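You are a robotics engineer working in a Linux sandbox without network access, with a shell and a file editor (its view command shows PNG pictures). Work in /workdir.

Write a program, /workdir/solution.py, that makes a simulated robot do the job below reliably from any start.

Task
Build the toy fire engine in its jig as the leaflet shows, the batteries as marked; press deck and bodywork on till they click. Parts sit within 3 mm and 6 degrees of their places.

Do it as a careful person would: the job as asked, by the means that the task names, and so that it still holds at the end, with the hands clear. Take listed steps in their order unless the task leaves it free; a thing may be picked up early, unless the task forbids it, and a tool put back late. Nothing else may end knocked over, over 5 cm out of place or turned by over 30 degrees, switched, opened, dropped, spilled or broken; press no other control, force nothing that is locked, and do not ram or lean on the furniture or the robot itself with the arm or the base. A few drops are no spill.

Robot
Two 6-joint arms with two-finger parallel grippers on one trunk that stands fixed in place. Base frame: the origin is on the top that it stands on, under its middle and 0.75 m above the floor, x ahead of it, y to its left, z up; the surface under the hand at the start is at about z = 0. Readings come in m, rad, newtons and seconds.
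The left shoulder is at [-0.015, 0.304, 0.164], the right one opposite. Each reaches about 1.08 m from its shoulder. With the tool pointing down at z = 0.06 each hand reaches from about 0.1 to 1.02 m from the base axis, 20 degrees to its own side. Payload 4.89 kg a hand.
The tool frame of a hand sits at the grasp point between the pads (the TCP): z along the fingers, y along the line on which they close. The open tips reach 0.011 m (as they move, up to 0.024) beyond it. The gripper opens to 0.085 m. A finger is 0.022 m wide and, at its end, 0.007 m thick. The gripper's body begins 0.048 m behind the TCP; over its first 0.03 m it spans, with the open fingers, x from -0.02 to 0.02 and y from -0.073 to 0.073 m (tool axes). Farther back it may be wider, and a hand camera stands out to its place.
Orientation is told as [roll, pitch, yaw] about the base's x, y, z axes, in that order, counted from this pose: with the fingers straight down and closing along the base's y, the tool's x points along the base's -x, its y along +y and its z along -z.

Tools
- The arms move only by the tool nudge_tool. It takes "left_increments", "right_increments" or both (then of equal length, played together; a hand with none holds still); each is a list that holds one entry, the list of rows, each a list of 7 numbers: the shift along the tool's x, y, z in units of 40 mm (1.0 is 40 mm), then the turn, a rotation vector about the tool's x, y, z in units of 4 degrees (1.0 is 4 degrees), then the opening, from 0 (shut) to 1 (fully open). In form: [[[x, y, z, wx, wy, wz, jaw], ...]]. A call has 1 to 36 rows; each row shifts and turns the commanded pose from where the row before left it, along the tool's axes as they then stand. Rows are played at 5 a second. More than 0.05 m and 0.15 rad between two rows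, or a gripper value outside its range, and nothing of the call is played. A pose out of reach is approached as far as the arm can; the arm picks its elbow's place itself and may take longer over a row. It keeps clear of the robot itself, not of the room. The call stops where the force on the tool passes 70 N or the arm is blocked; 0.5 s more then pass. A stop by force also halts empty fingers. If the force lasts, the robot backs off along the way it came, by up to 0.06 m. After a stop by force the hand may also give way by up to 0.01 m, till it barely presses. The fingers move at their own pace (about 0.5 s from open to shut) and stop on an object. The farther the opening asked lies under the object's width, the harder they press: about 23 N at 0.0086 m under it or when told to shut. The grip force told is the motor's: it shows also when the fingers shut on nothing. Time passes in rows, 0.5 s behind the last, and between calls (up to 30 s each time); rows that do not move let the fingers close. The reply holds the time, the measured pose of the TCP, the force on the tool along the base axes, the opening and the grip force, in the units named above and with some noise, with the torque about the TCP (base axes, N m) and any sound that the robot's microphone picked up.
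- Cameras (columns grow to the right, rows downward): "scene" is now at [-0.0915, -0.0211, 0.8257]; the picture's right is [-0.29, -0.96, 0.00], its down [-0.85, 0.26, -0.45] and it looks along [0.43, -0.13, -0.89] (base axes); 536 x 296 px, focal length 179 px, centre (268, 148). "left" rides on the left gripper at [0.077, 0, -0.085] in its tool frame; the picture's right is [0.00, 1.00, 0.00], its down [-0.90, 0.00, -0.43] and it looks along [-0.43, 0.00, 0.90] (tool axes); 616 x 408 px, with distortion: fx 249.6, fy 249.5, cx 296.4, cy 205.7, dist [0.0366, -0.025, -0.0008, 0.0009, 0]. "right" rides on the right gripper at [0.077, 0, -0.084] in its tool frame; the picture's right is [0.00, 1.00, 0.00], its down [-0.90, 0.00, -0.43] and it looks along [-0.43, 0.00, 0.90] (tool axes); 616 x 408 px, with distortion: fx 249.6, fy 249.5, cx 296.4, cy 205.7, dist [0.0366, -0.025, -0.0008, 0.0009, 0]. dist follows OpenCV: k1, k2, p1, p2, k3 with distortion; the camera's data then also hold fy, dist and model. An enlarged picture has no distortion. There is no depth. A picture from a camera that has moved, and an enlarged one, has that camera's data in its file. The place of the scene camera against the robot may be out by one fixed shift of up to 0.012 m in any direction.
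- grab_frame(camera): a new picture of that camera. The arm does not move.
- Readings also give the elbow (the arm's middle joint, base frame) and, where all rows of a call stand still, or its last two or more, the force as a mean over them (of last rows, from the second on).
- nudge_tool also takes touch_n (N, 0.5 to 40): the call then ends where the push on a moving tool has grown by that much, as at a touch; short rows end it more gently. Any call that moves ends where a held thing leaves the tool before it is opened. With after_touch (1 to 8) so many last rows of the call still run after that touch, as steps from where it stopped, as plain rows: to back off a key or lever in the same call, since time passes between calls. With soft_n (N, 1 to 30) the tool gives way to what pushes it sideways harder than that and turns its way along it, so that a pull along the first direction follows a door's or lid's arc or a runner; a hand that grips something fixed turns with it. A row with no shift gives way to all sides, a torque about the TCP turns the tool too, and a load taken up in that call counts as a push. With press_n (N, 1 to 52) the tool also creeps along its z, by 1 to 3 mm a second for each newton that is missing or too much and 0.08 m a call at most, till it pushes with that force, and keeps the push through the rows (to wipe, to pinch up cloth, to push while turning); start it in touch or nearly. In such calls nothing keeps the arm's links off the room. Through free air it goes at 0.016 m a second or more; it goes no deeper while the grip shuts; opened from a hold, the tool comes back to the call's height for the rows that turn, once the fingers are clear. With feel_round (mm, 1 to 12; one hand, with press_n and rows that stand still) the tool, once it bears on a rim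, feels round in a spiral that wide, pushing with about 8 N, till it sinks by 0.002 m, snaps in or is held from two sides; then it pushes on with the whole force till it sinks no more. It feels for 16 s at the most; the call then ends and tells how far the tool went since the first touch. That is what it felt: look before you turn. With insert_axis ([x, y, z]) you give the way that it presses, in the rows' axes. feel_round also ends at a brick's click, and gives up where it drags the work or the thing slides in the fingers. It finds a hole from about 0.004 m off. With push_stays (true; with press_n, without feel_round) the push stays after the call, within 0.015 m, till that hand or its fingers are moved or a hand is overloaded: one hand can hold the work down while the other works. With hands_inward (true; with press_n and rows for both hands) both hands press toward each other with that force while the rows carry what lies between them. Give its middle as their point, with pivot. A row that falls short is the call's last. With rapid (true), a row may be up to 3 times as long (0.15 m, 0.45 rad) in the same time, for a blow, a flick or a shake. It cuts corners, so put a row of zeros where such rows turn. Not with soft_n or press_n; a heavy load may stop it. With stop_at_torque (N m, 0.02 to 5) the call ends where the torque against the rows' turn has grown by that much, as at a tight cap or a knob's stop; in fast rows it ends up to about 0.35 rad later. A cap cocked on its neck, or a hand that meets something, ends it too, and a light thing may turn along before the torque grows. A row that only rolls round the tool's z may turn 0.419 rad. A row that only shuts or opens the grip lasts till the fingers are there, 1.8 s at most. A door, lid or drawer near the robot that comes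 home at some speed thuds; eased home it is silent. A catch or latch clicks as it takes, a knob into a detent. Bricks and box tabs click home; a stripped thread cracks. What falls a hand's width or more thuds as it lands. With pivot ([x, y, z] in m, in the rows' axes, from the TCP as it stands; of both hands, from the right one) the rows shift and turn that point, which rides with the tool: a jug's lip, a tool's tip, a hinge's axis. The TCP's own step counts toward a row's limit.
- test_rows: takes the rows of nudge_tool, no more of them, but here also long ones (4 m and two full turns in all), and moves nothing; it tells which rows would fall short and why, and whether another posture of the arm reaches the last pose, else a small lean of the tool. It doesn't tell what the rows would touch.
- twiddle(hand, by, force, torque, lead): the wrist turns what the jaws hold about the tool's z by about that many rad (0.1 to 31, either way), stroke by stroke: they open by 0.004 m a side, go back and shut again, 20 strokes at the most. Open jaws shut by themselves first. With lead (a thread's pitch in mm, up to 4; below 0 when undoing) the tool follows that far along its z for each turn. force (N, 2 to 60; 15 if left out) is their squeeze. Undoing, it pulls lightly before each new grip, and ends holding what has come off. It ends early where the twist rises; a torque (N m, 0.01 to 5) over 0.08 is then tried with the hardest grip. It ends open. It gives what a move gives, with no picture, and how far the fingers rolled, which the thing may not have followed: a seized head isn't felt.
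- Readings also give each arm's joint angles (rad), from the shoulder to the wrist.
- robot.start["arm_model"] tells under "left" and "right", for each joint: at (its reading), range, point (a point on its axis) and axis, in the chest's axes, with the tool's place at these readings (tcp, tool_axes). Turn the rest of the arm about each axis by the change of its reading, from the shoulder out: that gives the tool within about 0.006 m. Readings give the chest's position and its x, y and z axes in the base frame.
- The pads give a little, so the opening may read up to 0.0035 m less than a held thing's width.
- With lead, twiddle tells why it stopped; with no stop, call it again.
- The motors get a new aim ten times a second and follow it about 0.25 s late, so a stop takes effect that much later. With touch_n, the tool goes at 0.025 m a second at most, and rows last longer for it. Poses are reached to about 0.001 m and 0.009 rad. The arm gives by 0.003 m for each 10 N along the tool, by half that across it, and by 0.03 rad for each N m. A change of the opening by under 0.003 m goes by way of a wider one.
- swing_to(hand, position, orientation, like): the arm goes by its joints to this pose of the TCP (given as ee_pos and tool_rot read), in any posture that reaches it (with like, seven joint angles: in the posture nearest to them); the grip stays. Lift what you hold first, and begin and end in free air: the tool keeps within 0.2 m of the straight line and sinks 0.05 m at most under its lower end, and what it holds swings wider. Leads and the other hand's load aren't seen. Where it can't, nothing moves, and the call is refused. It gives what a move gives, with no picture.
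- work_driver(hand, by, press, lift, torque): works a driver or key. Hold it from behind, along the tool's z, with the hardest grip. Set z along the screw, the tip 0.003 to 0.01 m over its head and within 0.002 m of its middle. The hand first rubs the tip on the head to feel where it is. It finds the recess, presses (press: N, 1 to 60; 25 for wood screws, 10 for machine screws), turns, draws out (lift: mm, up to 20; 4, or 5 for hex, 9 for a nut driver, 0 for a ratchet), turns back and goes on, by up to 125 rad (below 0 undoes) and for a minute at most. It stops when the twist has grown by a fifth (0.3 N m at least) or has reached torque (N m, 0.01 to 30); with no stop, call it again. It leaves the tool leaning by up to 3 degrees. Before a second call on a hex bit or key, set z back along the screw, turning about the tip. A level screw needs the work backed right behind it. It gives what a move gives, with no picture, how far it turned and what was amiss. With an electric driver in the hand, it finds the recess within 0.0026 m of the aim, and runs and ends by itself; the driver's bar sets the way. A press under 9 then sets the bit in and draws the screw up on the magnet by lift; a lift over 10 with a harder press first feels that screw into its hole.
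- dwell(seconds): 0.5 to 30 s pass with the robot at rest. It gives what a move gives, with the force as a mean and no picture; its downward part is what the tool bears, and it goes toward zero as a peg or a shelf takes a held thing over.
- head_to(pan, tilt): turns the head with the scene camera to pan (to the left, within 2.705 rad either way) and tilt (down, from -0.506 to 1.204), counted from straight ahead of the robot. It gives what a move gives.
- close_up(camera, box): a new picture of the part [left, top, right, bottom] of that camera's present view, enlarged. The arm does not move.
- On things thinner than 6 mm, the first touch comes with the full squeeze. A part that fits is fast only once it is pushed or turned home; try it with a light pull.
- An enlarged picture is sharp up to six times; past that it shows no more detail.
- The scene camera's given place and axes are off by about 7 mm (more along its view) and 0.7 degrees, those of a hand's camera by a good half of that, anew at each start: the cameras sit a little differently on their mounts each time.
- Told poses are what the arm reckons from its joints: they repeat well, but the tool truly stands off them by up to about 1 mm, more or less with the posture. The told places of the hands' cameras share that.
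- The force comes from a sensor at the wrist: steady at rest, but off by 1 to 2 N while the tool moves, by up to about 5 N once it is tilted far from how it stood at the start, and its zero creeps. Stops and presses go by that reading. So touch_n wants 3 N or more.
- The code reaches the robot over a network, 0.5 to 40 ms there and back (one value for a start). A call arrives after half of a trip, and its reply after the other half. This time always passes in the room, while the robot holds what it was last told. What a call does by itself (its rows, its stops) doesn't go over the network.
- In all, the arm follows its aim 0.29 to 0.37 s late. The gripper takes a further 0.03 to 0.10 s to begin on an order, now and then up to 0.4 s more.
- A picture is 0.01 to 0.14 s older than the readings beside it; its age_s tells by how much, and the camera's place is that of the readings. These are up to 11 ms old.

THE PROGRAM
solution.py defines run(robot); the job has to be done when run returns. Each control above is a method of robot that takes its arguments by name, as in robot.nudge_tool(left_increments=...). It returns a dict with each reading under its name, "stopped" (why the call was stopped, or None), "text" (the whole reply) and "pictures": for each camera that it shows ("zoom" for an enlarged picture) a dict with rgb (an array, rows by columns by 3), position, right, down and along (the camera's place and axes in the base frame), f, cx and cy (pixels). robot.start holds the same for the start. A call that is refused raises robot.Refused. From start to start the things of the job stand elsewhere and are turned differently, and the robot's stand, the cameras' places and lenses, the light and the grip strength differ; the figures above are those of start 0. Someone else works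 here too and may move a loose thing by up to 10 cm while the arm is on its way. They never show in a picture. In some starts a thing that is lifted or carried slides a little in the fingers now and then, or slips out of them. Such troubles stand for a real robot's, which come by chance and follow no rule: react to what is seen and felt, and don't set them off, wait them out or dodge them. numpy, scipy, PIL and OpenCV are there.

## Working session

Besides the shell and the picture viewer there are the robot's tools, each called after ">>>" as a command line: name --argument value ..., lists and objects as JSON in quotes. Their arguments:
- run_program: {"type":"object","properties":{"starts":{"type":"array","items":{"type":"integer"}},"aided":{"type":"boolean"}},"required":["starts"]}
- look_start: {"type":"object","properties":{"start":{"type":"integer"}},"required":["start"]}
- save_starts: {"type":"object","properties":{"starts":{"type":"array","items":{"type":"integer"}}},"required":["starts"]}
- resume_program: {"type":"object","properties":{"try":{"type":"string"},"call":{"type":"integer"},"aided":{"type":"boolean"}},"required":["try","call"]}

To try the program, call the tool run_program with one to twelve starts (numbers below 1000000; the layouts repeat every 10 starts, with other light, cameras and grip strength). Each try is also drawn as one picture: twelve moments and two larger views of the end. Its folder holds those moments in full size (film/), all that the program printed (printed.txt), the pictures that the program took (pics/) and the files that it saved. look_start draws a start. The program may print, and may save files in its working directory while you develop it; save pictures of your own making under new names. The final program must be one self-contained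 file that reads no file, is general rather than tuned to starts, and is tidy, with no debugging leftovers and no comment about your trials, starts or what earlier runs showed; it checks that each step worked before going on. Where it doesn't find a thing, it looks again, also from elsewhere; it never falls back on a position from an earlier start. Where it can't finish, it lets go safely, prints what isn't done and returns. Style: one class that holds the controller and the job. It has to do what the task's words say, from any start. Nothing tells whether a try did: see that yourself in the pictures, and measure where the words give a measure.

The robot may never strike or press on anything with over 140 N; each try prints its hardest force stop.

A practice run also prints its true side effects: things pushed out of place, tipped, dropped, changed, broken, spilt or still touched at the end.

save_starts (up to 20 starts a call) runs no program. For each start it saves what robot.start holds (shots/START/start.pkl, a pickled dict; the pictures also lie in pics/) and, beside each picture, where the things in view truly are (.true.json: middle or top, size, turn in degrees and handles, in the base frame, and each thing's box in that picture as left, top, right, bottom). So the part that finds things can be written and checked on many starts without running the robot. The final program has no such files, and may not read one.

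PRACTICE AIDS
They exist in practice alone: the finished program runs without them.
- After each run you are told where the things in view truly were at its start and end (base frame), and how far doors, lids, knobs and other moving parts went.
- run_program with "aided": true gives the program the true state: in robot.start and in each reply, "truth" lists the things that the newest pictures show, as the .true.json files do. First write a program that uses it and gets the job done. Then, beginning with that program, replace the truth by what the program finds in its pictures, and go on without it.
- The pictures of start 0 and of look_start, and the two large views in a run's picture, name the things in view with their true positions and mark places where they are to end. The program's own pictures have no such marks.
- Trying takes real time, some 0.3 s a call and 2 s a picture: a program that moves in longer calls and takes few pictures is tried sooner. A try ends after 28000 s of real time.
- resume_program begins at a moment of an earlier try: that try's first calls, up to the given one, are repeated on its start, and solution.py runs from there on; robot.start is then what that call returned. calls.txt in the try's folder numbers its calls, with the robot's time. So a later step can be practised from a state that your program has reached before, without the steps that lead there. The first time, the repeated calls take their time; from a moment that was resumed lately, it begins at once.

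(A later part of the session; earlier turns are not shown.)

```bash
cd /workdir && ls && wc -l src/*.py dev/harness.py && cat src/g_do.py
```

```text
dev
pics
runs
shots
solution.py
src
src_bak1
src_bak2
start0
   154 src/a_geom.py
   141 src/b_parts.py
   192 src/c_vision.py
   250 src/d_find.py
   296 src/e_arm.py
   429 src/f_job.py
   308 src/g_do.py
   134 dev/harness.py
  1904 total

    # ------------------------------------------------------------ handling

    def look_at(self, hand, part):
        """Measures a loose part and its near neighbours closely; tells whether it is where it was thought to be."""
        view = self.close_up(hand, moved(part.pose, SHAPES[part.kind].corners))
        place, quality = recognise(view, part.kind, part.pose, self.things(part), all_ways=not part.sure)
        if quality < .3:
            return False
        part.pose, part.sure = place, True
        for near in self.loose:
            if near is not part and share_in_sight(view, SHAPES[near.kind], near.pose) > .6:
                place, quality = recognise(view, near.kind, near.pose, self.things(near), 4 * MM, False)
                near.pose = place if quality > .45 else near.pose
        return True

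    def holds(self, plan):
        return abs(self.width(plan.hand) - plan.width) < 4.5 and self.now[plan.hand + '_grasp_force'] > 5

    def let_go(self, plan, height):
        self.set_jaw(plan.hand, plan.width + RELEASE)
        self.move(plan.hand, backed(self.aim[plan.hand], height), still=1)

    def pick(self, plan):
        """Takes hold of the plan's part; False where that failed or has to be planned anew."""
        hand, part, expected = plan.hand, plan.part, take_of(plan)
        if not (self.calibrate(hand) and self.travel(hand, backed(expected, plan.rise), plan.opening)):
            part.barred.append((hand, expected))
            return False
        if not self.look_at(hand, part):
            self.find_again(part)
            return False
        take = take_of(plan)
        if norm(turn_of(inv(expected) @ take)) > .3 or not self.pick_room(plan):
            return False
        top = moved(part.pose, SHAPES[part.kind].corners)[:, 2].max()
        tips = moved(take, gripper(round(plan.opening)).corners)[:, 2].min()
        near = backed(take, plan.rise - .01)
        above = line(self.aim[hand], near) + line(near, backed(take, top + .01 - tips))
        if self.reaches(hand, above + [take]):
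            if not (self.play(hand, above) or self.move(hand, take, touch_n=4, still=1)):
                self.set_jaw(hand, plan.width + 3)
                self.set_jaw(hand, plan.width - 10)
                if self.holds(plan):
                    off = inv(take) @ self.tool(hand)
                    plan.hold = plan.hold @ pose(off[:3, 3] * (1, 0, 1), turn_of(off) * (0, 1, 0))
                    return True
                self.set_jaw(hand, plan.opening)
            self.move(hand, near)
        part.barred.append((hand, take))
        if len(part.barred) % 2 == 0:
            self.find_again(part)
        return False

    def lost(self, plan):
        """Tells whether the part has left the fingers, and then finds it again."""
        if self.holds(plan):
            return False
        plan.part.pose = self.tool(plan.hand) @ inv(plan.hold)
        self.move(plan.hand, raised(self.aim[plan.hand], .04))
        self.find_again(plan.part)
        return True

    def carry(self, plan):
        """Takes the held part to above its goal; tells whether it is still in the hand there."""
        path = self.carry_path(plan, self.aim[plan.hand])
        if not (path and self.reaches(plan.hand, path + [plan.goal @ plan.hold])):
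            plan.part.barred.append((plan.hand, take_of(plan)))
            self.let_go(plan, plan.rise)
            return False
        stopped = self.play(plan.hand, path, still=2)
        if self.lost(plan):
            return False
        if stopped:
            self.put_back(plan)
        return not stopped

    def set_down(self, plan, place):
        """Lowers the held part, which is above this pose, till it stands, and lets it go; False if it fell first."""
        self.move(plan.hand, raised(place @ plan.hold, -6 * MM), touch_n=4, step=.002)
        if self.lost(plan):
            return False
        self.let_go(plan, plan.rise)
        plan.part.pose = place
        return True

    def put_back(self, plan):
        """Returns the held part to where it was taken, to be gripped otherwise."""
        hand, place = plan.hand, plan.part.pose @ plan.alike
        plan.part.barred.append((hand, take_of(plan)))
        start, goal = self.aim[hand], raised(place @ plan.hold, HOVER)
        a, b = raised(start, .04), raised(goal, .1)
        self.play(hand, route(hand, start, goal, self.room(hand, plan.part), plan.width, load_of(plan))
                  or line(start, a) + swing(hand, a, b, .3) + line(b, goal))
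        if not self.lost(plan):
            self.set_down(plan, place)

    def engine_in(self, view, others):
        """The jig's pose as this view shows it."""
        jig, quality = fit([view], joined(self.assembly(flat())), self.jig, (1.5 * MM, 1.5 * MM, .3 * MM, 0, 0, .005),
                           others)
        return jig if quality > .25 else self.jig

    def line_up(self, plan):
        """Measures the held part and the engine in one picture, and allows for it where the part has slid in the
        fingers; gives the tool's pose at which the part sits, or None where the picture does not bear that out."""
        body, tool, others = SHAPES[plan.part.kind], self.tool(plan.hand), self.assembly()
        held = tool @ inv(plan.hold)
        pads = inv(held) @ flat(*moved(tool, (0, 0, (fingertip(plan.width) - PAD) * MM)), yaw_of(tool))
        view = self.close_up(plan.hand, np.concatenate([moved(place, body.corners) for place in (held, plan.goal)]))
        _, quality = fit([view], body, held, (1.5 * MM, .3 * MM, 0, 0, .01, 0), others, pads)
        length = (body.high - body.low).max()
        sway = .02 / length if length > .1 else 0
        slid, better = fit([view], body, search(view, body, held, (0, 0, 12 * MM, 0, sway, 0), others, pads),
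                           (.3 * MM, .3 * MM, 4 * MM, .005, sway / 4, .005), others, pads)
        sunk = (middle_of(body, held) - middle_of(body, slid))[2]
        if better > max(quality + .06, .3) and misplaced(body, held, slid) > 2 * MM and sunk > -.5 * MM:
            held, plan.hold = slid, inv(slid) @ tool
        elif quality < .25:
            return None
        return self.seat_of(self.step, self.engine_in(view, [(body, held)])) @ plan.hold

    def set_in(self, plan, put):
        """Lowers the held part into its place, with this pose of the tool; tells whether it went all the way."""
        hand, step, before = plan.hand, self.step, self.snaps
        for shift in ((0, 0), (1.3, 0), (-1.3, 0), (0, 1.3), (0, -1.3)):
            aim = shifted(put, self.jig[:3, :2] @ shift * MM)
            self.move(hand, raised(aim, step.entry + 3 * MM), still=1, touch_n=6)
            for force in (5, 10):
                self.move(hand, raised(aim, -force * .7 * MM), touch_n=force, step=.002)
                short = self.tool(hand)[2, 3] - put[2, 3]
                if self.snaps > before or (short < 2 * MM and not step.click):
                    return True
            if short < 2.5 * MM or not self.holds(plan):
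                return True
            self.move(hand, raised(aim, step.entry + 5 * MM), touch_n=12)
        return False

    def not_fast(self):
        """How many of the joints that should have clicked by now have not, or have come apart again."""
        return sum(step.click for step in STEPS[:STEPS.index(self.step) + 1]) - self.snaps + self.pops

    def press(self, step, seat, top):
        """Presses with the shut fingertips on one top of a part; tells whether that is down at its full depth."""
        x, y, z = top
        spots = [(grip.cost + .3 * norm(seat @ grip.hold - self.aim[hand]) + 2 * (hand != self.active), hand,
                  seat @ grip.hold) for grip in grips(0, z, (x,), (y,), (0, 90), 30) for hand in SIDE]
        for _, hand, spot in sorted(spots, key=lambda entry: entry[0]):
            if (arm_allows(hand, [spot], 0) and limbs_clear(hand, [spot], self.room(hand))
                    and shaft_gap(raised(spot, 3 * MM), 0, .04, self.room(hand)) > MM
                    and self.travel(hand, raised(spot, .05), 0)):
                self.move(hand, raised(spot, 15 * MM), touch_n=5)
                for force in (6, 14, 28):
                    self.move(hand, raised(spot, -(2 + force / 2) * MM), touch_n=force, step=.002)
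                    proud = self.tool(hand)[2, 3] - spot[2, 3]
                    if not (step.click and self.not_fast() > 0 and abs(proud) < 4 * MM):
                        break
                self.move(hand, raised(spot, .05), still=1)
                return -3 * MM < proud < 1.5 * MM
        return False

    def check(self, part):
        """Measures from two sides how the step's part sits; gives its pose in the jig, or None where it seems amiss."""
        body, seat = SHAPES[part.kind], part.pose
        views = self.look_round(moved(seat, body.corners), 2)
        for view in views:
            view.camera = self.jig @ inv(self.engine_in(view, [(body, seat)])) @ view.camera
        spin = 0 if part.kind == 'axle' else .05
        place, quality = best_of(fit(views, body, start, (3 * MM, 3 * MM, 3 * MM, .05, spin, .05), self.assembly(),
                                     pose(middle_of(body, flat()))) for start in (seat, *rungs_off(part.kind, seat)))
        if quality < .27 or misplaced(body, seat, place) > 3.5 * MM:
            return None
        error = inv(seat) @ place
        return inv(self.jig) @ seat @ flat(*.7 * error[:2, 3], 0, .7 * yaw_of(error))

    def read_marks(self):
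        """Reads which end of each battery bay bears the plus; tells whether that was clear."""
        chassis = self.jig @ self.built['chassis'].pose
        bays = moved(chassis, block(BAY_X - 28, BAY_X + 28, -26, 26, 0, 16) * MM)
        for hand, slant, turn in itertools.product(self.hands_for(bays[0]), (0, .25, -.25, .5), (0, 1.5, -1.5)):
            toward = np.arctan2(*(bays.mean(0) - base_of(hand))[1::-1])
            goal = viewpoint(bays.mean(0), .2, yaw_of(self.aim[hand]) + turn, slant, toward)
            if not (arm_allows(hand, [goal], JAW + 20) and self.calibrate(hand) and self.travel(hand, goal)):
                continue
            view = self.close_up(hand, bays, 15 * MM)
            place, _ = fit([view], SHAPES['chassis'], chassis, (2 * MM, 2 * MM, MM, 0, 0, .01), self.assembly()[:1])

            def upright_bar(x, y):
                """How bright it is where a plus has its second bar."""
                pixels = project(view, moved(place, np.array([[(x, y - 3, FLOOR), (x, y + 3, FLOOR)]]) * MM))
                return sampled(view.tone, pixels)[..., 0].mean()

            lead = {name: upright_bar(BAY_X + MARK_X, y) - upright_bar(BAY_X - MARK_X, y)
                    for name, y in (('left battery', BAY_Y), ('right battery', -BAY_Y))}
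            if min(map(abs, lead.values())) > .2:
                self.plus_forward = {name: value > 0 for name, value in lead.items()}
                return True
        return False

    # ------------------------------------------------------------ the job

    def relay(self, part):
        """Moves a part to a spot from which it can be put on; tells whether there was a way to try."""
        step = next(step for step in STEPS if step.kind == part.kind and step.name not in self.built)
        plan = self.relay_plan(part, step)
        if plan and self.pick(plan) and self.carry(plan):
            part.barred = []
            if self.set_down(plan, plan.goal) and plan.lie[2, 2] < .999:
                self.find_again(part)
        return plan is not None

    def make_room(self, part):
        """Moves away a loose part that hems this one in; tells whether there was one to try."""
        outline = moved(part.pose, SHAPES[part.kind].outline)
        near = [(gap(outline, [(SHAPES[rest.kind], rest.pose)], .04), rest) for rest in self.loose if rest is not part]
        return any(self.relay(rest) for apart, rest in sorted(near, key=lambda entry: entry[0]) if apart < .02)

    def prepare(self):
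        """Lays out anew, while the jig is empty, the parts that could not go straight to their places."""
        for step in {step.kind: step for step in STEPS[::-1]}.values():
            for _ in range(4):
                later = self.at_turn(step)
                if not any(self.relay(part) for part in self.lying(step.kind) if not later.direct_plan(part)):
                    break

    def fit_in(self, plan):
        """Takes a part to its place and leaves it there; tells whether it got so far."""
        if not (self.pick(plan) and self.carry(plan)):
            return False
        put = self.line_up(plan)
        if self.lost(plan):
            return False
        if put is None or not self.set_in(plan, put):
            self.put_back(plan)
            return False
        self.let_go(plan, plan.entry + .035)
        return True

    def finish(self, part):
        """Makes sure that a part left at its place sits there and, where it should, has clicked home."""
        step = self.step
        part.pose = self.seat_of(step)
        place = self.check(part)
        if (self.not_fast() > 0 if step.click else place is None) and not all(
                [self.press(step, part.pose, top) for top in TOPS[step.kind]]) and (not step.click or self.not_fast()):
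            self.find_again(part)
            return False
        self.forget(part)
        self.built[step.name] = Record(kind=step.kind, pose=self.seat_of(step, flat()) if place is None else place)
        return True

    def put_on(self, step):
        """Does one step of the leaflet; tells whether it worked."""
        self.step, surveys = step, 0
        if step.kind == 'battery' and not self.plus_forward and not self.read_marks():
            return False
        for _ in range(14):
            fallen_in = [part for part in self.lying(step.kind) for alike, _ in ALIKE.get(step.kind, [(flat(), 0)])
                         if misplaced(SHAPES[step.kind], part.pose @ alike, self.seat_of(step)) < 4 * MM]
            if fallen_in and self.finish(fallen_in[0]):
                return True
            parts = self.lying(step.kind)
            plan = min(filter(None, map(self.direct_plan, parts)), key=lambda plan: plan.cost, default=None)
            if plan:
                if self.fit_in(plan) and self.finish(plan.part):
                    return True
            elif not (any(map(self.relay, parts)) or any(map(self.make_room, parts))):
                surveys += 1
                if surveys > 2:
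                    break
                self.survey()
        return False

    def secure(self):
        """Presses on the topmost parts, and so on all under them, while a joint is not fast."""
        for step in STEPS[::-1]:
            if step.click and self.not_fast() > 0 and all(rest.on != step.name for rest in STEPS):
                self.press(step, self.jig @ self.built[step.name].pose, TOPS[step.kind][0])

    def withdraw(self):
        """Sets down what the hand at work may still hold, and takes it up and away from the engine."""
        hand = self.active
        if hand and self.width(hand) > 3 and self.now[hand + '_grasp_force'] > 5:
            self.move(hand, raised(self.aim[hand], -self.aim[hand][2, 3]), step=.005, touch_n=4)
            self.set_jaw(hand, self.width(hand) + RELEASE)
            self.move(hand, backed(self.aim[hand], .08))
        if hand and not self.travel(hand, aside(hand, .35)):
            self.move(hand, raised(self.aim[hand], .1), touch_n=10)

    def build(self):
        try:
            if self.find_jig():
                self.survey()
                self.prepare()
                if all(map(self.put_on, STEPS)):
                    self.secure()
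        except self.robot.Refused as refusal:
            print('The robot refused:', refusal)
        self.withdraw()
        left = [step.name for step in STEPS if step.name not in self.built]
        if left:
            print('Not put on:', ', '.join(left))
        else:
            print('Not all parts have clicked home.' if self.not_fast() > 0 else 'The fire engine is built.')


def run(robot):
    FireEngineBuilder(robot).build()
```

```bash
cd /workdir && cat src/b_parts.py
```

```text
# ---------------------------------------------------------------- the kit (mm; x is the front, z = 0 the underside)

MAT, CREAM, STEEL, WHITE = (105, 150, 122), (240, 232, 175), (150, 150, 150), (222, 222, 216)
GREY, DARK, CLOTH, BLACK, HOSE = (150, 152, 158), (85, 83, 84), (60, 56, 56), (38, 38, 38), (190, 185, 165)
GLOSS = (38, 38, 39)    # a black that turns white where it mirrors a lamp
RED, ORANGE, YELLOW, GREEN, BLUE = (195, 38, 38), (225, 115, 45), (230, 195, 45), (28, 125, 82), (35, 70, 200)

AXLES_X, BAY_X, BAY_Y, MARK_X, FLOOR = (-114, -42, 100), -77.5, 14, 15, 4


def chassis_solids():
    solids = [block(-123, 130, -25.1, 25.1, 0, FLOOR), block(-130, -123, -6, 25.1, 0, FLOOR),
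              block(-130, -123, -25.1, -18, 0, FLOOR), peg(-122, 14, FLOOR, 29.7, 3), peg(119, 0, FLOOR, 29.7, 3),
              block(-31.7, -28.7, -10, 10, FLOOR, 10, (.3, 1, .3, .3), 1.5),
              block(86.7, 89.7, -10, 10, FLOOR, 10, (1, .3, .3, .3), 1.5)]
    one_side = [block(-130, 130, 25.1, 28, 0, 8.8),
                *[block(x0, x1, y, y + 3, FLOOR, 10, (.3, .3, 1, .3), 1.5)
                  for x0, x1, y in ((-28, -5, 13.7), (32, 48, 13.7), (53, 86, 10.7))],
                block(BAY_X - 25, BAY_X + 25, BAY_Y + 7.6, BAY_Y + 10.5, FLOOR, 8.8, (.3, .3, 1, .3), 1.5),
                block(BAY_X - 25, BAY_X + 25, BAY_Y - 10.6, BAY_Y - 7.7, FLOOR, 8.8, (.3, .3, .3, 1), 1.5),
                block(BAY_X + 25.7, BAY_X + 28.7, BAY_Y - 8, BAY_Y + 8, FLOOR, 15.9, (1, .3, .3, .3), 1.5),
                block(BAY_X - 28.7, BAY_X - 25.7, BAY_Y - 8, BAY_Y + 8, FLOOR, 15.9, (.3, 1, .3, .3), 1.5)]
    for x in AXLES_X:
        one_side += [block(x - 7, x + 7, 19, 24.4, FLOOR, 10.4),
                     block(x - 7, x - 2.3, 19, 24.4, FLOOR, 21.2, (.5, 2.2, 1.3, 1.3), 2.2),
                     block(x + 2.3, x + 7, 19, 24.4, FLOOR, 21.2, (2.2, .5, 1.3, 1.3), 2.2)]
    return solids + [half for solid in one_side for half in mirrored(solid, y=True)]


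def spot(x, y, z, radius):
    """The mouth of a hole in a level face."""
    return lathe(x, y, [(radius, z), (radius, z + .1)])


SHAPES = dict(
    jig=shape(
        (CREAM, [block(-158, 158, -52, 52, 0, 7.3), block(-130.7, 130.7, -24.2, 24.2, 7, 22, 1),
                 block(-130.7, -123.7, -17.2, -6.9, 21, 29, (0, 1.5, 1.5, 1.5), 3),
                 *mirrored(block(130.9, 139, -20, 20, 7, 29, (3, 1, 1.5, 1.5), 3), x=True),
                 *mirrored(block(-18, -6, 28.7, 36.8, 7, 29.3, (1.5, 1.5, 3, 0), 3), y=True),
                 *mirrored(block(62, 74, 28.7, 36.8, 7, 29.3, (1.5, 1.5, 3, 0), 3), y=True)]),
        (STEEL, mirrored(lathe(148.3, 41, [(5.7, 7), (5.7, 8.5)]), True, True))),
    chassis=shape(
        (DARK, chassis_solids()),
        (WHITE, [bar for x in (BAY_X - MARK_X, BAY_X + MARK_X)
                 for bar in mirrored(block(x - 4.7, x + 4.7, BAY_Y - 1.1, BAY_Y + 1.1, FLOOR, FLOOR + .1), y=True)])),
    axle=shape(
        (BLACK, mirrored(lathe(0, 21.7, [(19.7, 29), (21.7, 31), (21.7, 41), (19.7, 43)], 'y', 32), y=True)),
        (WHITE, [lathe(0, 21.7, [(5.6, -10.2), (5.6, 10.2)], 'y')]),
        (STEEL, [lathe(0, 21.7, [(1.5, -29), (1.5, 29)], 'y', 18),
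                 *mirrored(lathe(0, 21.7, [(13.4, 43), (13.4, 43.3)], 'y'), y=True)])),
    battery=shape(
        (GREEN, [lathe(0, 7, [(7, -24.7), (7, 9.9)], 'x')]),
        (WHITE, [lathe(0, 7, [(7, 9.9), (7, 23.7)], 'x')]),
        (STEEL, [lathe(0, 7, [(5.6, -24.9), (5.6, -24.7)], 'x'), lathe(0, 7, [(2.7, 23.7), (2.7, 25)], 'x')])),
    gearbox=shape((GLOSS, [block(-57, 21, -12.8, 12.8, 0, 21.4, 1), block(21, 57, -9.8, 9.8, 0, 21.4, 1)])),
    deck=shape(
        (GREY, [block(-130, 130, -28, 28, 0, 21), block(71.6, 127.2, -25.1, 25.1, 21, 27.3, 1.5),
                peg(-52, 0, 21, 28.5, 3), peg(48.4, 0, 21, 28.5, 3),
                *mirrored(peg(-110.5, 14.5, 21, 35, 2.5), y=True), *mirrored(peg(88.8, 11, 27.3, 32.7, 2.5), y=True)]),
        (WHITE, [block(130, 136, -28, 28, 2, 12, 1)]),
        (BLACK, [spot(-122, 14, 21, 3.2)])),
    reel=shape(
        (ORANGE, [lathe(0, 0, [(13, 0), (13, 2)], sides=32), lathe(0, 0, [(13, 17.6), (13, 19.6)], sides=32)]),
        (HOSE, [lathe(0, 0, [(12.3, 2), (12.3, 17.6)], sides=32)]),
        (BLACK, [spot(0, 0, 19.6, 3.2), spot(0, 0, -.1, 3.2)])),
    seat=shape((CLOTH, [rounded(-11, 11, -20, 20, 0, 9.4, 1), rounded(-11, 11, -20, 20, 9.4, 15, 2),
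                        rounded(-11, -4, -20, 20, 13, 33, 2)])),
    tank=shape(
        (RED, [block(-71, 71, -28, 28, 0, 44, 1), peg(-59, 0, 44, 51, 2.5), peg(-41, 0, 44, 51, 2.5)]),
        (WHITE, [block(54, 60, -13, 13, 44, 58)])),
    cab=shape((RED, [block(-31, 31, -28, 28, 0, 52, 1.5), *mirrored(peg(13, 13, 52, 58.5, 2.5), y=True)])),
    turntable=shape((YELLOW, [lathe(0, 0, [(19, 0), (19, 13.2), (18.2, 14)], sides=32), peg(-6, 0, 14, 21, 2.5),
                              peg(9, 0, 14, 21, 2.5), block(-18, -14.5, -8, 8, 14, 24, .8)])),
    lightbar=shape(
        (BLUE, [rounded(-7, 7, -22, 22, 0, 8.2, 1), rounded(-7, 7, -22, 22, 8.2, 15, 2.5)]),
        (WHITE, [block(-7.2, 7.2, -4, 4, 8.2, 15.3)])),
    ladder=shape(
        (WHITE, [block(-82, -51, -13, 13, 0, 12), *mirrored(block(-51, 82, 9.9, 13, 0, 12), y=True),
                 *[block(x - 1.5, x + 1.5, -9.9, 9.9, 0, 3.5) for x in range(-40, 78, 13)]]),
        (DARK, [spot(-74, 0, 12, 3), spot(-59, 0, 12, 3)])))


# ---------------------------------------------------------------- the leaflet

def step(name, on, x, y, z, entry, click=False):
    """A part's place on the one that carries it; entry is how far above that place it first meets a guide."""
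    return Record(name=name, kind=name.split()[-1], on=on, seat=flat(x * MM, y * MM, z * MM), entry=entry * MM,
                  click=click)


STEPS = [step('chassis', 'jig', 0, 0, 22, 7.3),
         *[step(name + ' axle', 'chassis', x, 0, -9.8, 10.8) for name, x in zip(('rear', 'middle', 'front'), AXLES_X)],
         step('left battery', 'chassis', BAY_X, BAY_Y, FLOOR, 11.9),
         step('right battery', 'chassis', BAY_X, -BAY_Y, FLOOR, 11.9),
         step('gearbox', 'chassis', 29, 0, FLOOR, 6),
         step('deck', 'chassis', 0, 0, 9, 21, click=True),
         step('left reel', 'deck', -110.5, 14.5, 21, 14), step('right reel', 'deck', -110.5, -14.5, 21, 14),
         step('seat', 'deck', 88.8, 0, 27.3, 5.4),
         step('tank', 'deck', -7, 0, 21, 7.5, click=True), step('cab', 'deck', 99, 0, 21, 39.3, click=True),
         step('turntable', 'tank', -50, 0, 44, 7, click=True), step('lightbar', 'cab', 13, 0, 52, 6.5, click=True),
         step('ladder', 'turntable', 68, 0, 14, 7, click=True)]

# Where each kind of part is pressed, to click it home or to feel how it sits (mm).
TOPS = dict(chassis=[(-12, 0, FLOOR), (68, 0, FLOOR)], axle=[(0, 36, 43.4), (0, -36, 43.4)],
            battery=[(-10, 0, 14), (10, 0, 14)], gearbox=[(-40, 0, 21.4), (40, 0, 21.4)], deck=[(0, 0, 21)],
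            reel=[(0, 0, 19.6)], seat=[(-7.5, 0, 33)], tank=[(0, 0, 44)], cab=[(-6, 0, 52)], turntable=[(1.5, 0, 21)],
            lightbar=[(0, 0, 15.3)], ladder=[(-66, 0, 12)])

# (turn that leaves a part as it is, cost of gripping it so)
ALIKE = dict(
    axle=[(flat(yaw=flip) @ flat(z=.0217) @ pose(turn=(0, spin, 0)) @ flat(z=-.0217), 6 * spin ** 2 + abs(spin))
          for flip in (0, PI) for spin in np.radians([0, 15, -15, 30, -30])],
    reel=[(flat(yaw=k * PI / 6), 0) for k in range(12)], lightbar=[(flat(), 0), (flat(yaw=PI), 0)])

# The ways up in which a part may come to lie: upright, on its back, on its sides and on its ends.
WAYS_UP = [pose(turn=PI / 2 * np.array(quarters))
           for quarters in ((0, 0, 0), (2, 0, 0), (1, 0, 0), (-1, 0, 0), (0, 1, 0), (0, -1, 0))]


def tidied(kind, place):
    """The pose with a rolling part's top turned up, and with a part that lies flat on the mat set exactly so."""
    body = SHAPES[kind]
    middle = pose(middle_of(body, flat()))
    if kind in ('axle', 'battery'):
        axis = np.eye(3)[int(kind == 'axle')]
        up = place[2, :3]
        place = place @ middle @ pose(turn=axis * np.arctan2(np.cross((0, 0, 1), up) @ axis, up[2])) @ inv(middle)
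    if kind == 'reel' and place[2, 2] < 0:
        place = place @ middle @ WAYS_UP[1] @ inv(middle)
    up = max(WAYS_UP, key=lambda way: way[2, :3] @ place[2, :3])[2, :3]
    level = place @ middle @ pose(turn=np.cross(up, place[2, :3])) @ inv(middle)
    level = shifted(level, (0, 0, -moved(level, body.corners)[:, 2].min()))
    return level if misplaced(body, place, level) < 2.5 * MM else place


def misplaced(body, a, b):
    """How far the corners of a thing at one pose lie from those at another, at the most."""
    return norm(moved(a, body.corners) - moved(b, body.corners), axis=1).max()
```

```bash
cd /workdir && cat src/f_job.py
```

```text
def loose_part(kind, place, sure=False):
    """A part that is not yet put on. sure: its front is told from its back; barred lists the (hand, tool pose)
    with which it could not be taken."""
    return Record(kind=kind, pose=place, sure=sure, barred=[])


def fallen_over(part):
    return part.pose[2, 2] < .8


def take_of(plan):
    """The tool's pose at which a plan grips its part."""
    return plan.part.pose @ plan.alike @ plan.hold


def load_of(plan):
    """The outline of a plan's part in the frame of the tool that holds it."""
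    return moved(inv(plan.hold), SHAPES[plan.part.kind].outline)


# ---------------------------------------------------------------- the controller and the job

class FireEngineBuilder:
    """Finds the jig and the parts with the hand cameras and puts the parts on in the leaflet's order."""

    def __init__(self, robot):
        self.robot, self.now = robot, robot.start
        self.lens = robot.start.get('pictures')
        self.aim = {hand: self.tool(hand) for hand in SIDE}     # the pose asked for
        self.jaw = {hand: JAW for hand in SIDE}                 # the opening asked for (mm)
        self.snaps = self.pops = 0                              # joints heard to click home, and to come apart
        self.mount = {}                                         # each calibrated camera's error on its mount
        self.active = None                                      # the hand that is not parked
        self.jig = None
        self.built = {'jig': Record(kind='jig', pose=flat())}   # poses in the jig's frame
        self.loose = []                                         # parts on the bench, poses in the base frame
        self.fixed = shape((GREY, [block(530, 800, -1500, 1500, 0, 270)]))      # all else on the bench
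        self.vacant = np.zeros(BENCH_CELLS, bool)               # the cells seen to be free of that
        self.plus_forward = {}                                  # how the battery bays are marked
        self.step = STEPS[0]

    # ------------------------------------------------------------ moving

    def call(self, name, **arguments):
        reply = getattr(self.robot, name)(**arguments)
        if 'left_ee_pos' in reply:
            self.now = reply
        heard = ' '.join(told for told in reply['text'].splitlines() if told.startswith('heard'))
        self.snaps += heard.count('snap')
        self.pops += heard.count('pop')
        return reply

    def tool(self, hand):
        roll, pitch, yaw = self.now[hand + '_tool_rot']
        return flat(*self.now[hand + '_ee_pos'], yaw) @ pose(turn=(0, pitch, 0)) @ pose(turn=(roll, 0, 0)) @ DOWN

    def width(self, hand):
        return self.now[hand + '_grip_width'] / MM

    def rows(self, hand, path):
        steps = [inv(a) @ b for a, b in zip([self.aim[hand], *path], path)]
        return [[*map(float, (*s[:3, 3] / .04, *turn_of(s) / np.radians(4))), self.jaw[hand] / JAW] for s in steps]

    def play(self, hand, path, still=0, **options):
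        """Runs a path and then rests for so many rows; tells why it stopped short, or None."""
        rows, stopped = self.rows(hand, path + path[-1:] * still), None
        for first in range(0, len(rows), 36):
            stopped = stopped or self.call('nudge_tool', **{hand + '_increments': [rows[first:first + 36]]},
                                           **options)['stopped']
        astray = norm((self.tool(hand) - path[-1])[:3, 3]) > (2 if still else 8) * MM
        self.aim[hand] = between(path[-1], self.tool(hand), 1 if stopped or astray else .35 * bool(still))
        return stopped

    def move(self, hand, goal, step=.03, **options):
        return self.play(hand, line(self.aim[hand], goal, step), **options)

    def set_jaw(self, hand, width):
        self.jaw[hand] = float(np.clip(width, 0, JAW))
        self.play(hand, [self.aim[hand]])

    def reaches(self, hand, path):
        """Asks the robot whether the arm can follow the path."""
        every = len(path) // 34 + 1
        try:
            reply = self.call('test_rows', **{hand + '_increments': [self.rows(hand, path[::-every][::-1])]})
        except self.robot.Refused:
            return True
        return not any('fall short' in key for key in reply)

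    def travel(self, hand, goal, opening=JAW, still=2):
        """Takes the empty hand to a pose in free air, the other one parked; tells whether it got there. Where it
        meets something, it returns the way it came."""
        self.take_turn(hand)
        start = self.aim[hand]
        path = route(hand, start, goal, self.room(hand), max(opening, self.width(hand)))
        if path is None or not self.reaches(hand, path):
            return False
        self.jaw[hand] = min(opening, JAW)
        stopped = self.play(hand, path, still)
        if stopped:
            back = [start, *path][np.argmin([norm(tool - self.aim[hand]) for tool in path])::-1]
            self.play(hand, line(self.aim[hand], back[0]) + back)
        return not stopped

    def take_turn(self, hand):
        """Gets the other hand out of the way."""
        idle = other(hand)
        start, goal = self.aim[idle], self.parking(idle)
        if norm(start[:3, 3] - goal[:3, 3]) > .02:
            room = self.bench() + arm_scene(hand, self.tool(hand), JAW)
            high = raised(start, max(goal[2, 3] - start[2, 3], 0))
            self.play(idle, route(idle, start, goal, room, JAW) or line(start, high) + swing(idle, high, goal, .33))
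        self.active = hand

    def parking(self, hand):
        """Behind the bench, unless this step leaves the engine in the way of the shoulder as it turns."""
        if self.jig is None:
            return aside(hand, 1.2)
        engine = self.assembly() + [(SHAPES[self.step.kind], self.seat_of(self.step))]
        free = limbs_clear(hand, [aside(hand, bearing) for bearing in np.arange(.3, 2.4, .1)], engine)
        return aside(hand, 2.4 if free else .35)

    def hands_for(self, point):
        """The hands, the one that suits this spot first."""
        return sorted(SIDE, key=lambda hand: abs(base_of(hand)[1] - point[1]) - .5 * (hand == self.active))

    # ------------------------------------------------------------ what stands where

    def assembly(self, jig=None):
        jig = self.jig if jig is None else jig
        return [] if jig is None else [(SHAPES[part.kind], jig @ part.pose) for part in self.built.values()]

    def things(self, without=None):
        return self.assembly() + [(SHAPES[part.kind], part.pose) for part in self.loose if part is not without]

    def bench(self, without=None):
        return self.things(without) + [(self.fixed, flat()), (WALL, flat()), (MAST, flat()),
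                                       *[(FOOT, pose(base_of(hand))) for hand in SIDE]]

    def room(self, hand, without=None):
        """All that this hand has to keep clear of."""
        return self.bench(without) + arm_scene(other(hand), self.parking(other(hand)), JAW)

    def zone(self):
        """The cells of the bench that belong to this job."""
        near = True if self.jig is None else np.abs(BENCH[..., 1] - self.jig[1, 3]) < .62
        return (BENCH[..., 0] < .64) & near

    def lying(self, kind):
        return [part for part in self.loose if part.kind == kind]

    def missing(self, kind):
        """How many parts of a kind are neither put on nor known to lie somewhere."""
        return sum(step.kind == kind and step.name not in self.built for step in STEPS) - len(self.lying(kind))

    def forget(self, part):
        self.loose = [rest for rest in self.loose if rest is not part]

    def seat_of(self, step, jig=None):
        turn = PI * (step.kind == 'battery' and not self.plus_forward.get(step.name))
        return (self.jig if jig is None else jig) @ self.built[step.on].pose @ step.seat @ flat(yaw=turn)

    def at_turn(self, step):
        """A copy of the builder that sees the bench as it will be when this step comes."""
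        later, index = copy(self), STEPS.index(step)
        later.built, later.step = dict(self.built), step
        for earlier in STEPS[:index]:
            later.built.setdefault(earlier.name, Record(kind=earlier.kind, pose=later.seat_of(earlier, flat())))
        later.loose = [part for part in self.loose if any(part.kind == rest.kind for rest in STEPS[index:])]
        return later

    # ------------------------------------------------------------ looking

    def frame(self, hand):
        """A whole picture of the hand's camera, sorted by hues."""
        picture = self.call('grab_frame', camera=hand)['pictures'][hand]
        robot = [link for arm in SIDE for link in arm_scene(arm, self.tool(arm), self.width(arm))] + [(MAST, flat())]
        view = as_view(picture, self.mount.get(hand, flat()), robot)
        view.shares = hue_shares(view)
        return view

    def close_up(self, hand, points, border=25 * MM):
        """An enlarged picture of these points and what is round them."""
        whole = self.lens[hand]
        size, mount = np.array(whole['rgb'].shape[1::-1]), self.mount.get(hand, flat())
        lens = Record(camera=self.tool(hand) @ CAMERA @ mount, f=whole['f'], centre=(whole['cx'], whole['cy']))
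        pixels = np.clip(project(lens, points), 0, size)
        margin = border * lens.f / norm(points.mean(0) - lens.camera[:3, 3])
        half = size / 2 * np.clip(((np.ptp(pixels, axis=0) + 2 * margin) / size).max(), 1 / 6, .98)
        middle = np.clip((pixels.min(0) + pixels.max(0)) / 2, half, size - half)
        picture = self.call('close_up', camera=hand, box=[*map(float, (*middle - half, *middle + half))])
        return as_view(picture['pictures']['zoom'], mount, [(gripper(round(self.width(hand))), self.tool(hand))])

    def overlook(self, x, y, height=.47):
        """A picture from above a spot, by the hand at work if it can get there; [] if neither can."""
        for hand, slant in itertools.product(self.hands_for((x, y)), (0, .3, -.3, -.6)):
            toward = np.arctan2(y - base_of(hand)[1], x - base_of(hand)[0])
            goal = viewpoint((x, y, 0), height, 0, slant, toward)
            if arm_allows(hand, [goal], JAW) and (self.jig is None or self.calibrate(hand)) and self.travel(hand, goal):
                return [self.frame(hand)]
        return []

    def look_round(self, points, count):
        """Enlarged pictures of these points from up to so many sides."""
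        middle, views, sides = (points.min(0) + points.max(0)) / 2, [], []
        distance = max(.2, .9 * np.ptp(points, axis=0).max())
        for hand in self.hands_for(middle):
            goals = [(toward, far, viewpoint(middle, distance + far, yaw_of(self.aim[hand]) + turn, .4, toward))
                     for far in (0, .08, .2) for turn in (0, 1.5, -1.5, PI) for toward in np.arange(8) * PI / 4]
            while goals and len(views) < count:
                goals.sort(key=lambda entry: -norm(entry[2] - self.aim[hand]) - 20 * entry[1])
                toward, _, goal = goals.pop()
                if (all(abs(wrap(toward - side)) > 1.5 for side in sides) and arm_allows(hand, [goal], JAW + 20)
                        and self.calibrate(hand) and self.travel(hand, goal)):
                    views.append(self.close_up(hand, points))
                    sides.append(toward)
            if len(views) > 1:
                break
        return views

    def identify(self, views, kind, count):
        """The poses of up to count things of a kind that lie as they were laid out, besides the known ones."""
        body, known, zone = SHAPES[kind], self.things(), self.zone()
        hints = [(score * share_in_sight(view, body, place), place, view) for view in views
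                 for score, place in candidates(view, kind, known, zone)]
        tried, found, chosen = [], [], []
        for score, place, view in sorted(hints, key=lambda hint: -hint[0]):
            if len(tried) < 2 + 3 * count and sum(norm(place[:2, 3] - xy) < .025 for xy in tried) < 2:
                tried.append(place[:2, 3])
                place, quality = recognise(view, kind, place, known)
                found.append((score + 2 * quality, quality, place))
        for _, quality, place in sorted(found, key=lambda entry: -entry[0]):
            if quality > .3 and all(norm(place[:2, 3] - taken[:2, 3]) > .022 for taken in chosen):
                chosen.append(place)
        return chosen[:count]

    def search_for(self, kind, views, hints=()):
        """Finds one more part of a kind, however it lies, or near one of these poses; tells whether it did."""
        body, known = SHAPES[kind], self.things()
        tall = [(Record(solids=[solid for solid in self.fixed.solids if solid.corners[:, 2].max() > .1]), flat())]
        views = [masked(view, tall) for view in views]
        guesses = [place for score, place in locate(views, kind, known, self.zone() & ~footprint(tall)) if score > .1]
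        guesses = [settle(views, kind, place, known, (3, 2, 1)) for place in (*guesses, *hints)]
        guesses += [(place, 1.) for place in self.identify(views, kind, 1)]
        guesses = [place for place, _ in sorted(guesses, key=lambda guess: -guess[1])]
        for _ in range(2):
            if not guesses:
                break
            here = [norm(middle_of(body, place) - middle_of(body, guesses[0])) < .04 for place in guesses]
            self.loose.append(loose_part(kind, guesses[0]))
            close = self.look_round(moved(guesses[0], body.corners), 3)
            self.loose.pop()
            place, quality = best_fit(close, kind, itertools.compress(guesses, here), known)
            if quality > .3:
                self.loose.append(loose_part(kind, tidied(kind, place), sure=True))
                return True
            guesses = [place for place, tried in zip(guesses, here) if not tried]
        return False

    def find_jig(self):
        for y in (-.3, .2, -.7, -.05, .5, -.5):
            for place in self.identify(self.overlook(.33, y), 'jig', 2):
                self.jig = place
                if self.calibrate(min(SIDE, key=lambda hand: norm(base_of(hand) - place[:3, 3]))):
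                    return True
                self.jig = None
        return False

    def calibrate(self, hand):
        """Finds the camera's error on its mount from the jig, seen from several sides; the first hand also fixes
        the jig's place and tells its front from its back."""
        if hand in self.mount:
            return True
        body, middle, first = joined(self.assembly(flat())), self.jig[:3, 3], not self.mount
        toward, seen, lead = np.arctan2(*(middle - base_of(hand))[1::-1]), [], 0
        for shift, yaw, lean in ((.1, 0, 0), (-.1, 0, 0), (0, 0, .45), (0, 1.45, 0), (0, -1.45, 0)):
            goals = [viewpoint(middle + (0, shift, 0), distance, yaw, slant + lean, toward)
                     for distance, slant in ((.28, 0), (.3, -.25), (.3, .3), (.36, .55), (.45, .75), (.55, .85))]
            if not any(arm_allows(hand, [goal], JAW) and self.travel(hand, goal, still=3) for goal in goals):
                continue
            view = self.close_up(hand, moved(self.jig, body.corners))
            fits = [fit([view], body, search(view, body, self.jig @ flat(yaw=turn), (.018, .018, 0, 0, 0, .04)),
                        (.01, .01, .01, .02, .02, .03), pixels=(2, 1, .5)) for turn in (0, PI)[:1 + first]]
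            place, quality = fits[0]
            if quality > (.42 if first else .33) and abs(place[2, 3]) < 9 * MM:
                seen.append((view.told, inv(view.told) @ place))
                lead += quality - fits[-1][1]
                self.jig = flat(*place[:2, 3], 0, yaw_of(place)) if first else self.jig
            elif first and not seen and lean:
                return False
        if len(seen) < 2:
            return False
        self.mount[hand], jig = solve_mount(seen, self.jig, .1 if first else .001)
        self.jig = jig @ flat(yaw=PI * (lead < 0)) if first else self.jig
        return True

    def sweep(self, x, shift):
        """Pictures of the whole bench from above."""
        ys = self.jig[1, 3] + shift + np.linspace(-.48, .48, 5)
        return [view for y in (ys if self.active == 'right' else ys[::-1]) for view in self.overlook(x, y)]

    def survey(self):
        """Finds all parts that are still to be put on, and what else stands on the bench."""
        self.loose, views = [], []
        for x, shift in ((.38, 0), (.25, .08)):
            views += self.sweep(x, shift)
            for kind in filter(self.missing, list(LOOKS)[1:]):
                self.loose += [loose_part(kind, place) for place in self.identify(views, kind, self.missing(kind))]
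            self.fixed, self.vacant = fixtures(views, self.things(), self.zone())
            if not any(map(self.missing, LOOKS)):
                return
        for kind in LOOKS:
            all(self.search_for(kind, views) for _ in range(self.missing(kind)))
        self.fixed, self.vacant = fixtures(views, self.things(), self.zone())

    def find_again(self, part):
        """Looks for a part round where it was last, and then all over the bench."""
        self.forget(part)
        x, y, _ = middle_of(SHAPES[part.kind], part.pose)
        views = [view for dx, dy in ((0, -.1), (-.09, 0), (0, .1)) for view in self.overlook(x + dx, y + dy, .38)]
        if not (views and self.search_for(part.kind, views, [part.pose])):
            self.search_for(part.kind, views + self.sweep(.33, 0))

    # ------------------------------------------------------------ planning

    def takes(self, part, choice):
        """Those of these grips with which an arm reaches the part as it lies."""
        top, found = moved(part.pose, SHAPES[part.kind].corners)[:, 2].max(), []
        for hand, (alike, cost), grip in itertools.product(SIDE, ALIKE.get(part.kind, [(flat(), 0)]), choice):
            take = part.pose @ alike @ grip.hold
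            if (take[2, 2] > -.32 or abs(take[2, 1]) > .55 or not above_mat(take, grip.width)
                    or any(hand == used and norm(take - tool) < .1 for used, tool in part.barred)):
                continue
            rise = max(.07, top + .025) - moved(take, gripper(round(grip.width)).corners)[:, 2].min()
            if arm_allows(hand, [take, backed(take, rise)]):
                cost += (grip.cost + 1.5 * (hand != self.active) + 1.5 * (hand not in self.mount)
                         + 2 * (1 + take[2, 2]) + 8 * take[2, 1] ** 2)
                found += [Record(part=part, hand=hand, alike=alike, hold=grip.hold, width=grip.width, rise=rise,
                                 opening=grip.width + spare, cost=cost + extra, room=None, lie=flat())
                          for spare, extra in ((16, 0), (7, .6))]
        return found

    def plan(self, takes, goal, entry):
        """The best of these grips for taking the part to the goal, or None."""
        ranked, best, dead_ends = [], None, []
        for plan in takes:
            put = goal @ plan.lie @ plan.hold
            tools = np.array([take_of(plan), put, raised(put, entry + .03)])
            if plan.room != 0 and arm_allows(plan.hand, tools):
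                arm = posture(plan.hand, tools)
                ranked.append((plan.cost + .15 * abs(arm.roll[0] - arm.roll[1]) + .1 * np.abs(arm.roll[:2]).sum()
                               + 10 * max(arm.span.max() - .72, 0) + 20 * max(.19 - arm.span.min(), 0)
                               + 4 * (1 + put[2, 2]) ** 2, plan))
        for cost, plan in sorted(ranked, key=lambda entry: entry[0]):
            if best and cost >= best.cost:
                break
            if (plan.hand, id(plan.hold), id(plan.alike)) in dead_ends:
                continue
            plan.room = self.pick_room(plan) if plan.room is None else plan.room
            cost += (6 * MM - plan.room) / (3 * MM)
            if plan.room and not (best and cost >= best.cost):
                whole = Record(**dict(vars(plan), cost=cost, goal=goal @ plan.lie, entry=entry))
                if self.fits_goal(whole) and self.carry_path(whole, take_of(plan)):
                    best = whole
                else:
                    dead_ends.append((plan.hand, id(plan.hold), id(plan.alike)))
        return best

    def pick_room(self, plan):
        """The least room that the hand has while it comes down on the part and shuts; 0 where it is too little."""
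        take, room = take_of(plan), self.room(plan.hand, plan.part)
        tools = [take, backed(take, plan.rise)]
        if (not all(arm_allows(plan.hand, tools, width) for width in (plan.opening, plan.width))
                or not limbs_clear(plan.hand, tools, room)
                or shaft_gap(take, plan.opening, .03, [(SHAPES[plan.part.kind], plan.part.pose)]) < 2 * MM):
            return 0
        least = min(shaft_gap(take, plan.opening, plan.rise, room), shaft_gap(take, plan.width, .03, room))
        return least if least > 1.2 * MM else 0

    def fits_goal(self, plan):
        """Whether the hand has room to bring the part down to its goal and to let go."""
        put, room, opening = plan.goal @ plan.hold, self.room(plan.hand, plan.part), plan.width + RELEASE
        return (arm_allows(plan.hand, [put], opening, load_of(plan)) and limbs_clear(plan.hand, [put], room)
                and shaft_gap(raised(put, SHORT), opening, plan.entry + .03, room) > .4 * MM)

    def carry_path(self, plan, start):
        """The way of the held part from this pose of the tool to above its goal, or None."""
        return route(plan.hand, start, raised(plan.goal @ plan.hold, plan.entry + HOVER),
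                     self.room(plan.hand, plan.part), plan.width, load_of(plan))

    def direct_plan(self, part):
        """The best way of the part to its place in the present step, or None."""
        choice = [grip for grip in GRIPS[part.kind] if grip.lean <= 30 and not fallen_over(part)]
        return self.plan(self.takes(part, choice), self.seat_of(self.step), self.step.entry)

    def free_spots(self, part):
        """Poses on bare mat with room all round for the part, those that suit the arm nearest to the jig first."""
        free = self.vacant & self.zone() & (np.abs(BENCH[..., 0] - .28) < .22) & ~footprint(self.bench(part))
        room = cv2.distanceTransform(free.astype(np.uint8), cv2.DIST_L2, 3) * CELL
        base, grid = min(map(base_of, SIDE), key=lambda base: norm(base - self.jig[:3, 3])), BENCH[::8, ::8]
        grid, spots = grid[free[::8, ::8]], []
        for yaw in np.arange(12) * PI / 6:
            outline = moved(flat(yaw=yaw), SHAPES[part.kind].outline[::3])[:, :2]
            least = sampled(room, (grid[:, None] + outline - BENCH_CORNER)[..., ::-1] / CELL).min(1)
            spots += [(4 * max(abs(norm(xy - base[:2]) - .38) - .07, 0) + norm(xy - part.pose[:2, 3])
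                       + .05 * abs(wrap(yaw - yaw_of(part.pose))) + 20 * max(.03 - margin, 0), flat(*xy, 0, yaw))
                      for xy, margin in zip(grid, least) if margin > .012]
        return [spot for _, spot in sorted(spots, key=lambda entry: entry[0])]

    def relay_plan(self, part, step):
        """A way to set the part down on a spot from which it can go straight to its place in that step, or None.
        One that has fallen over is set down upright, or else so that it tips back toward that."""
        kind, later, tried = part.kind, self.at_turn(step), []
        takes = self.takes(part, PINCHES[kind] if fallen_over(part) else GRIPS[kind] + SPARE_GRIPS[kind])
        for plan in takes:
            plan.lie = least_tilt(SHAPES[kind], plan.hold, plan.width)
            plan.cost += np.inf if plan.lie is None else 12 * norm(turn_of(plan.lie))
        takes = sorted((plan for plan in takes if plan.lie is not None), key=lambda plan: plan.cost)
        takes = list(itertools.islice(filter(self.pick_room, takes), 80))
        later.forget(part)
        for spot in self.free_spots(part) if takes else ():
            if len(tried) < 40 and all(norm((spot - old)[:2, 3]) > .07 or norm(spot - old) > 1.2 for old in tried):
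                tried.append(spot)
                plan = later.direct_plan(loose_part(kind, spot)) and self.plan(takes, spot, 0)
                if plan:
                    return plan
        return None
```

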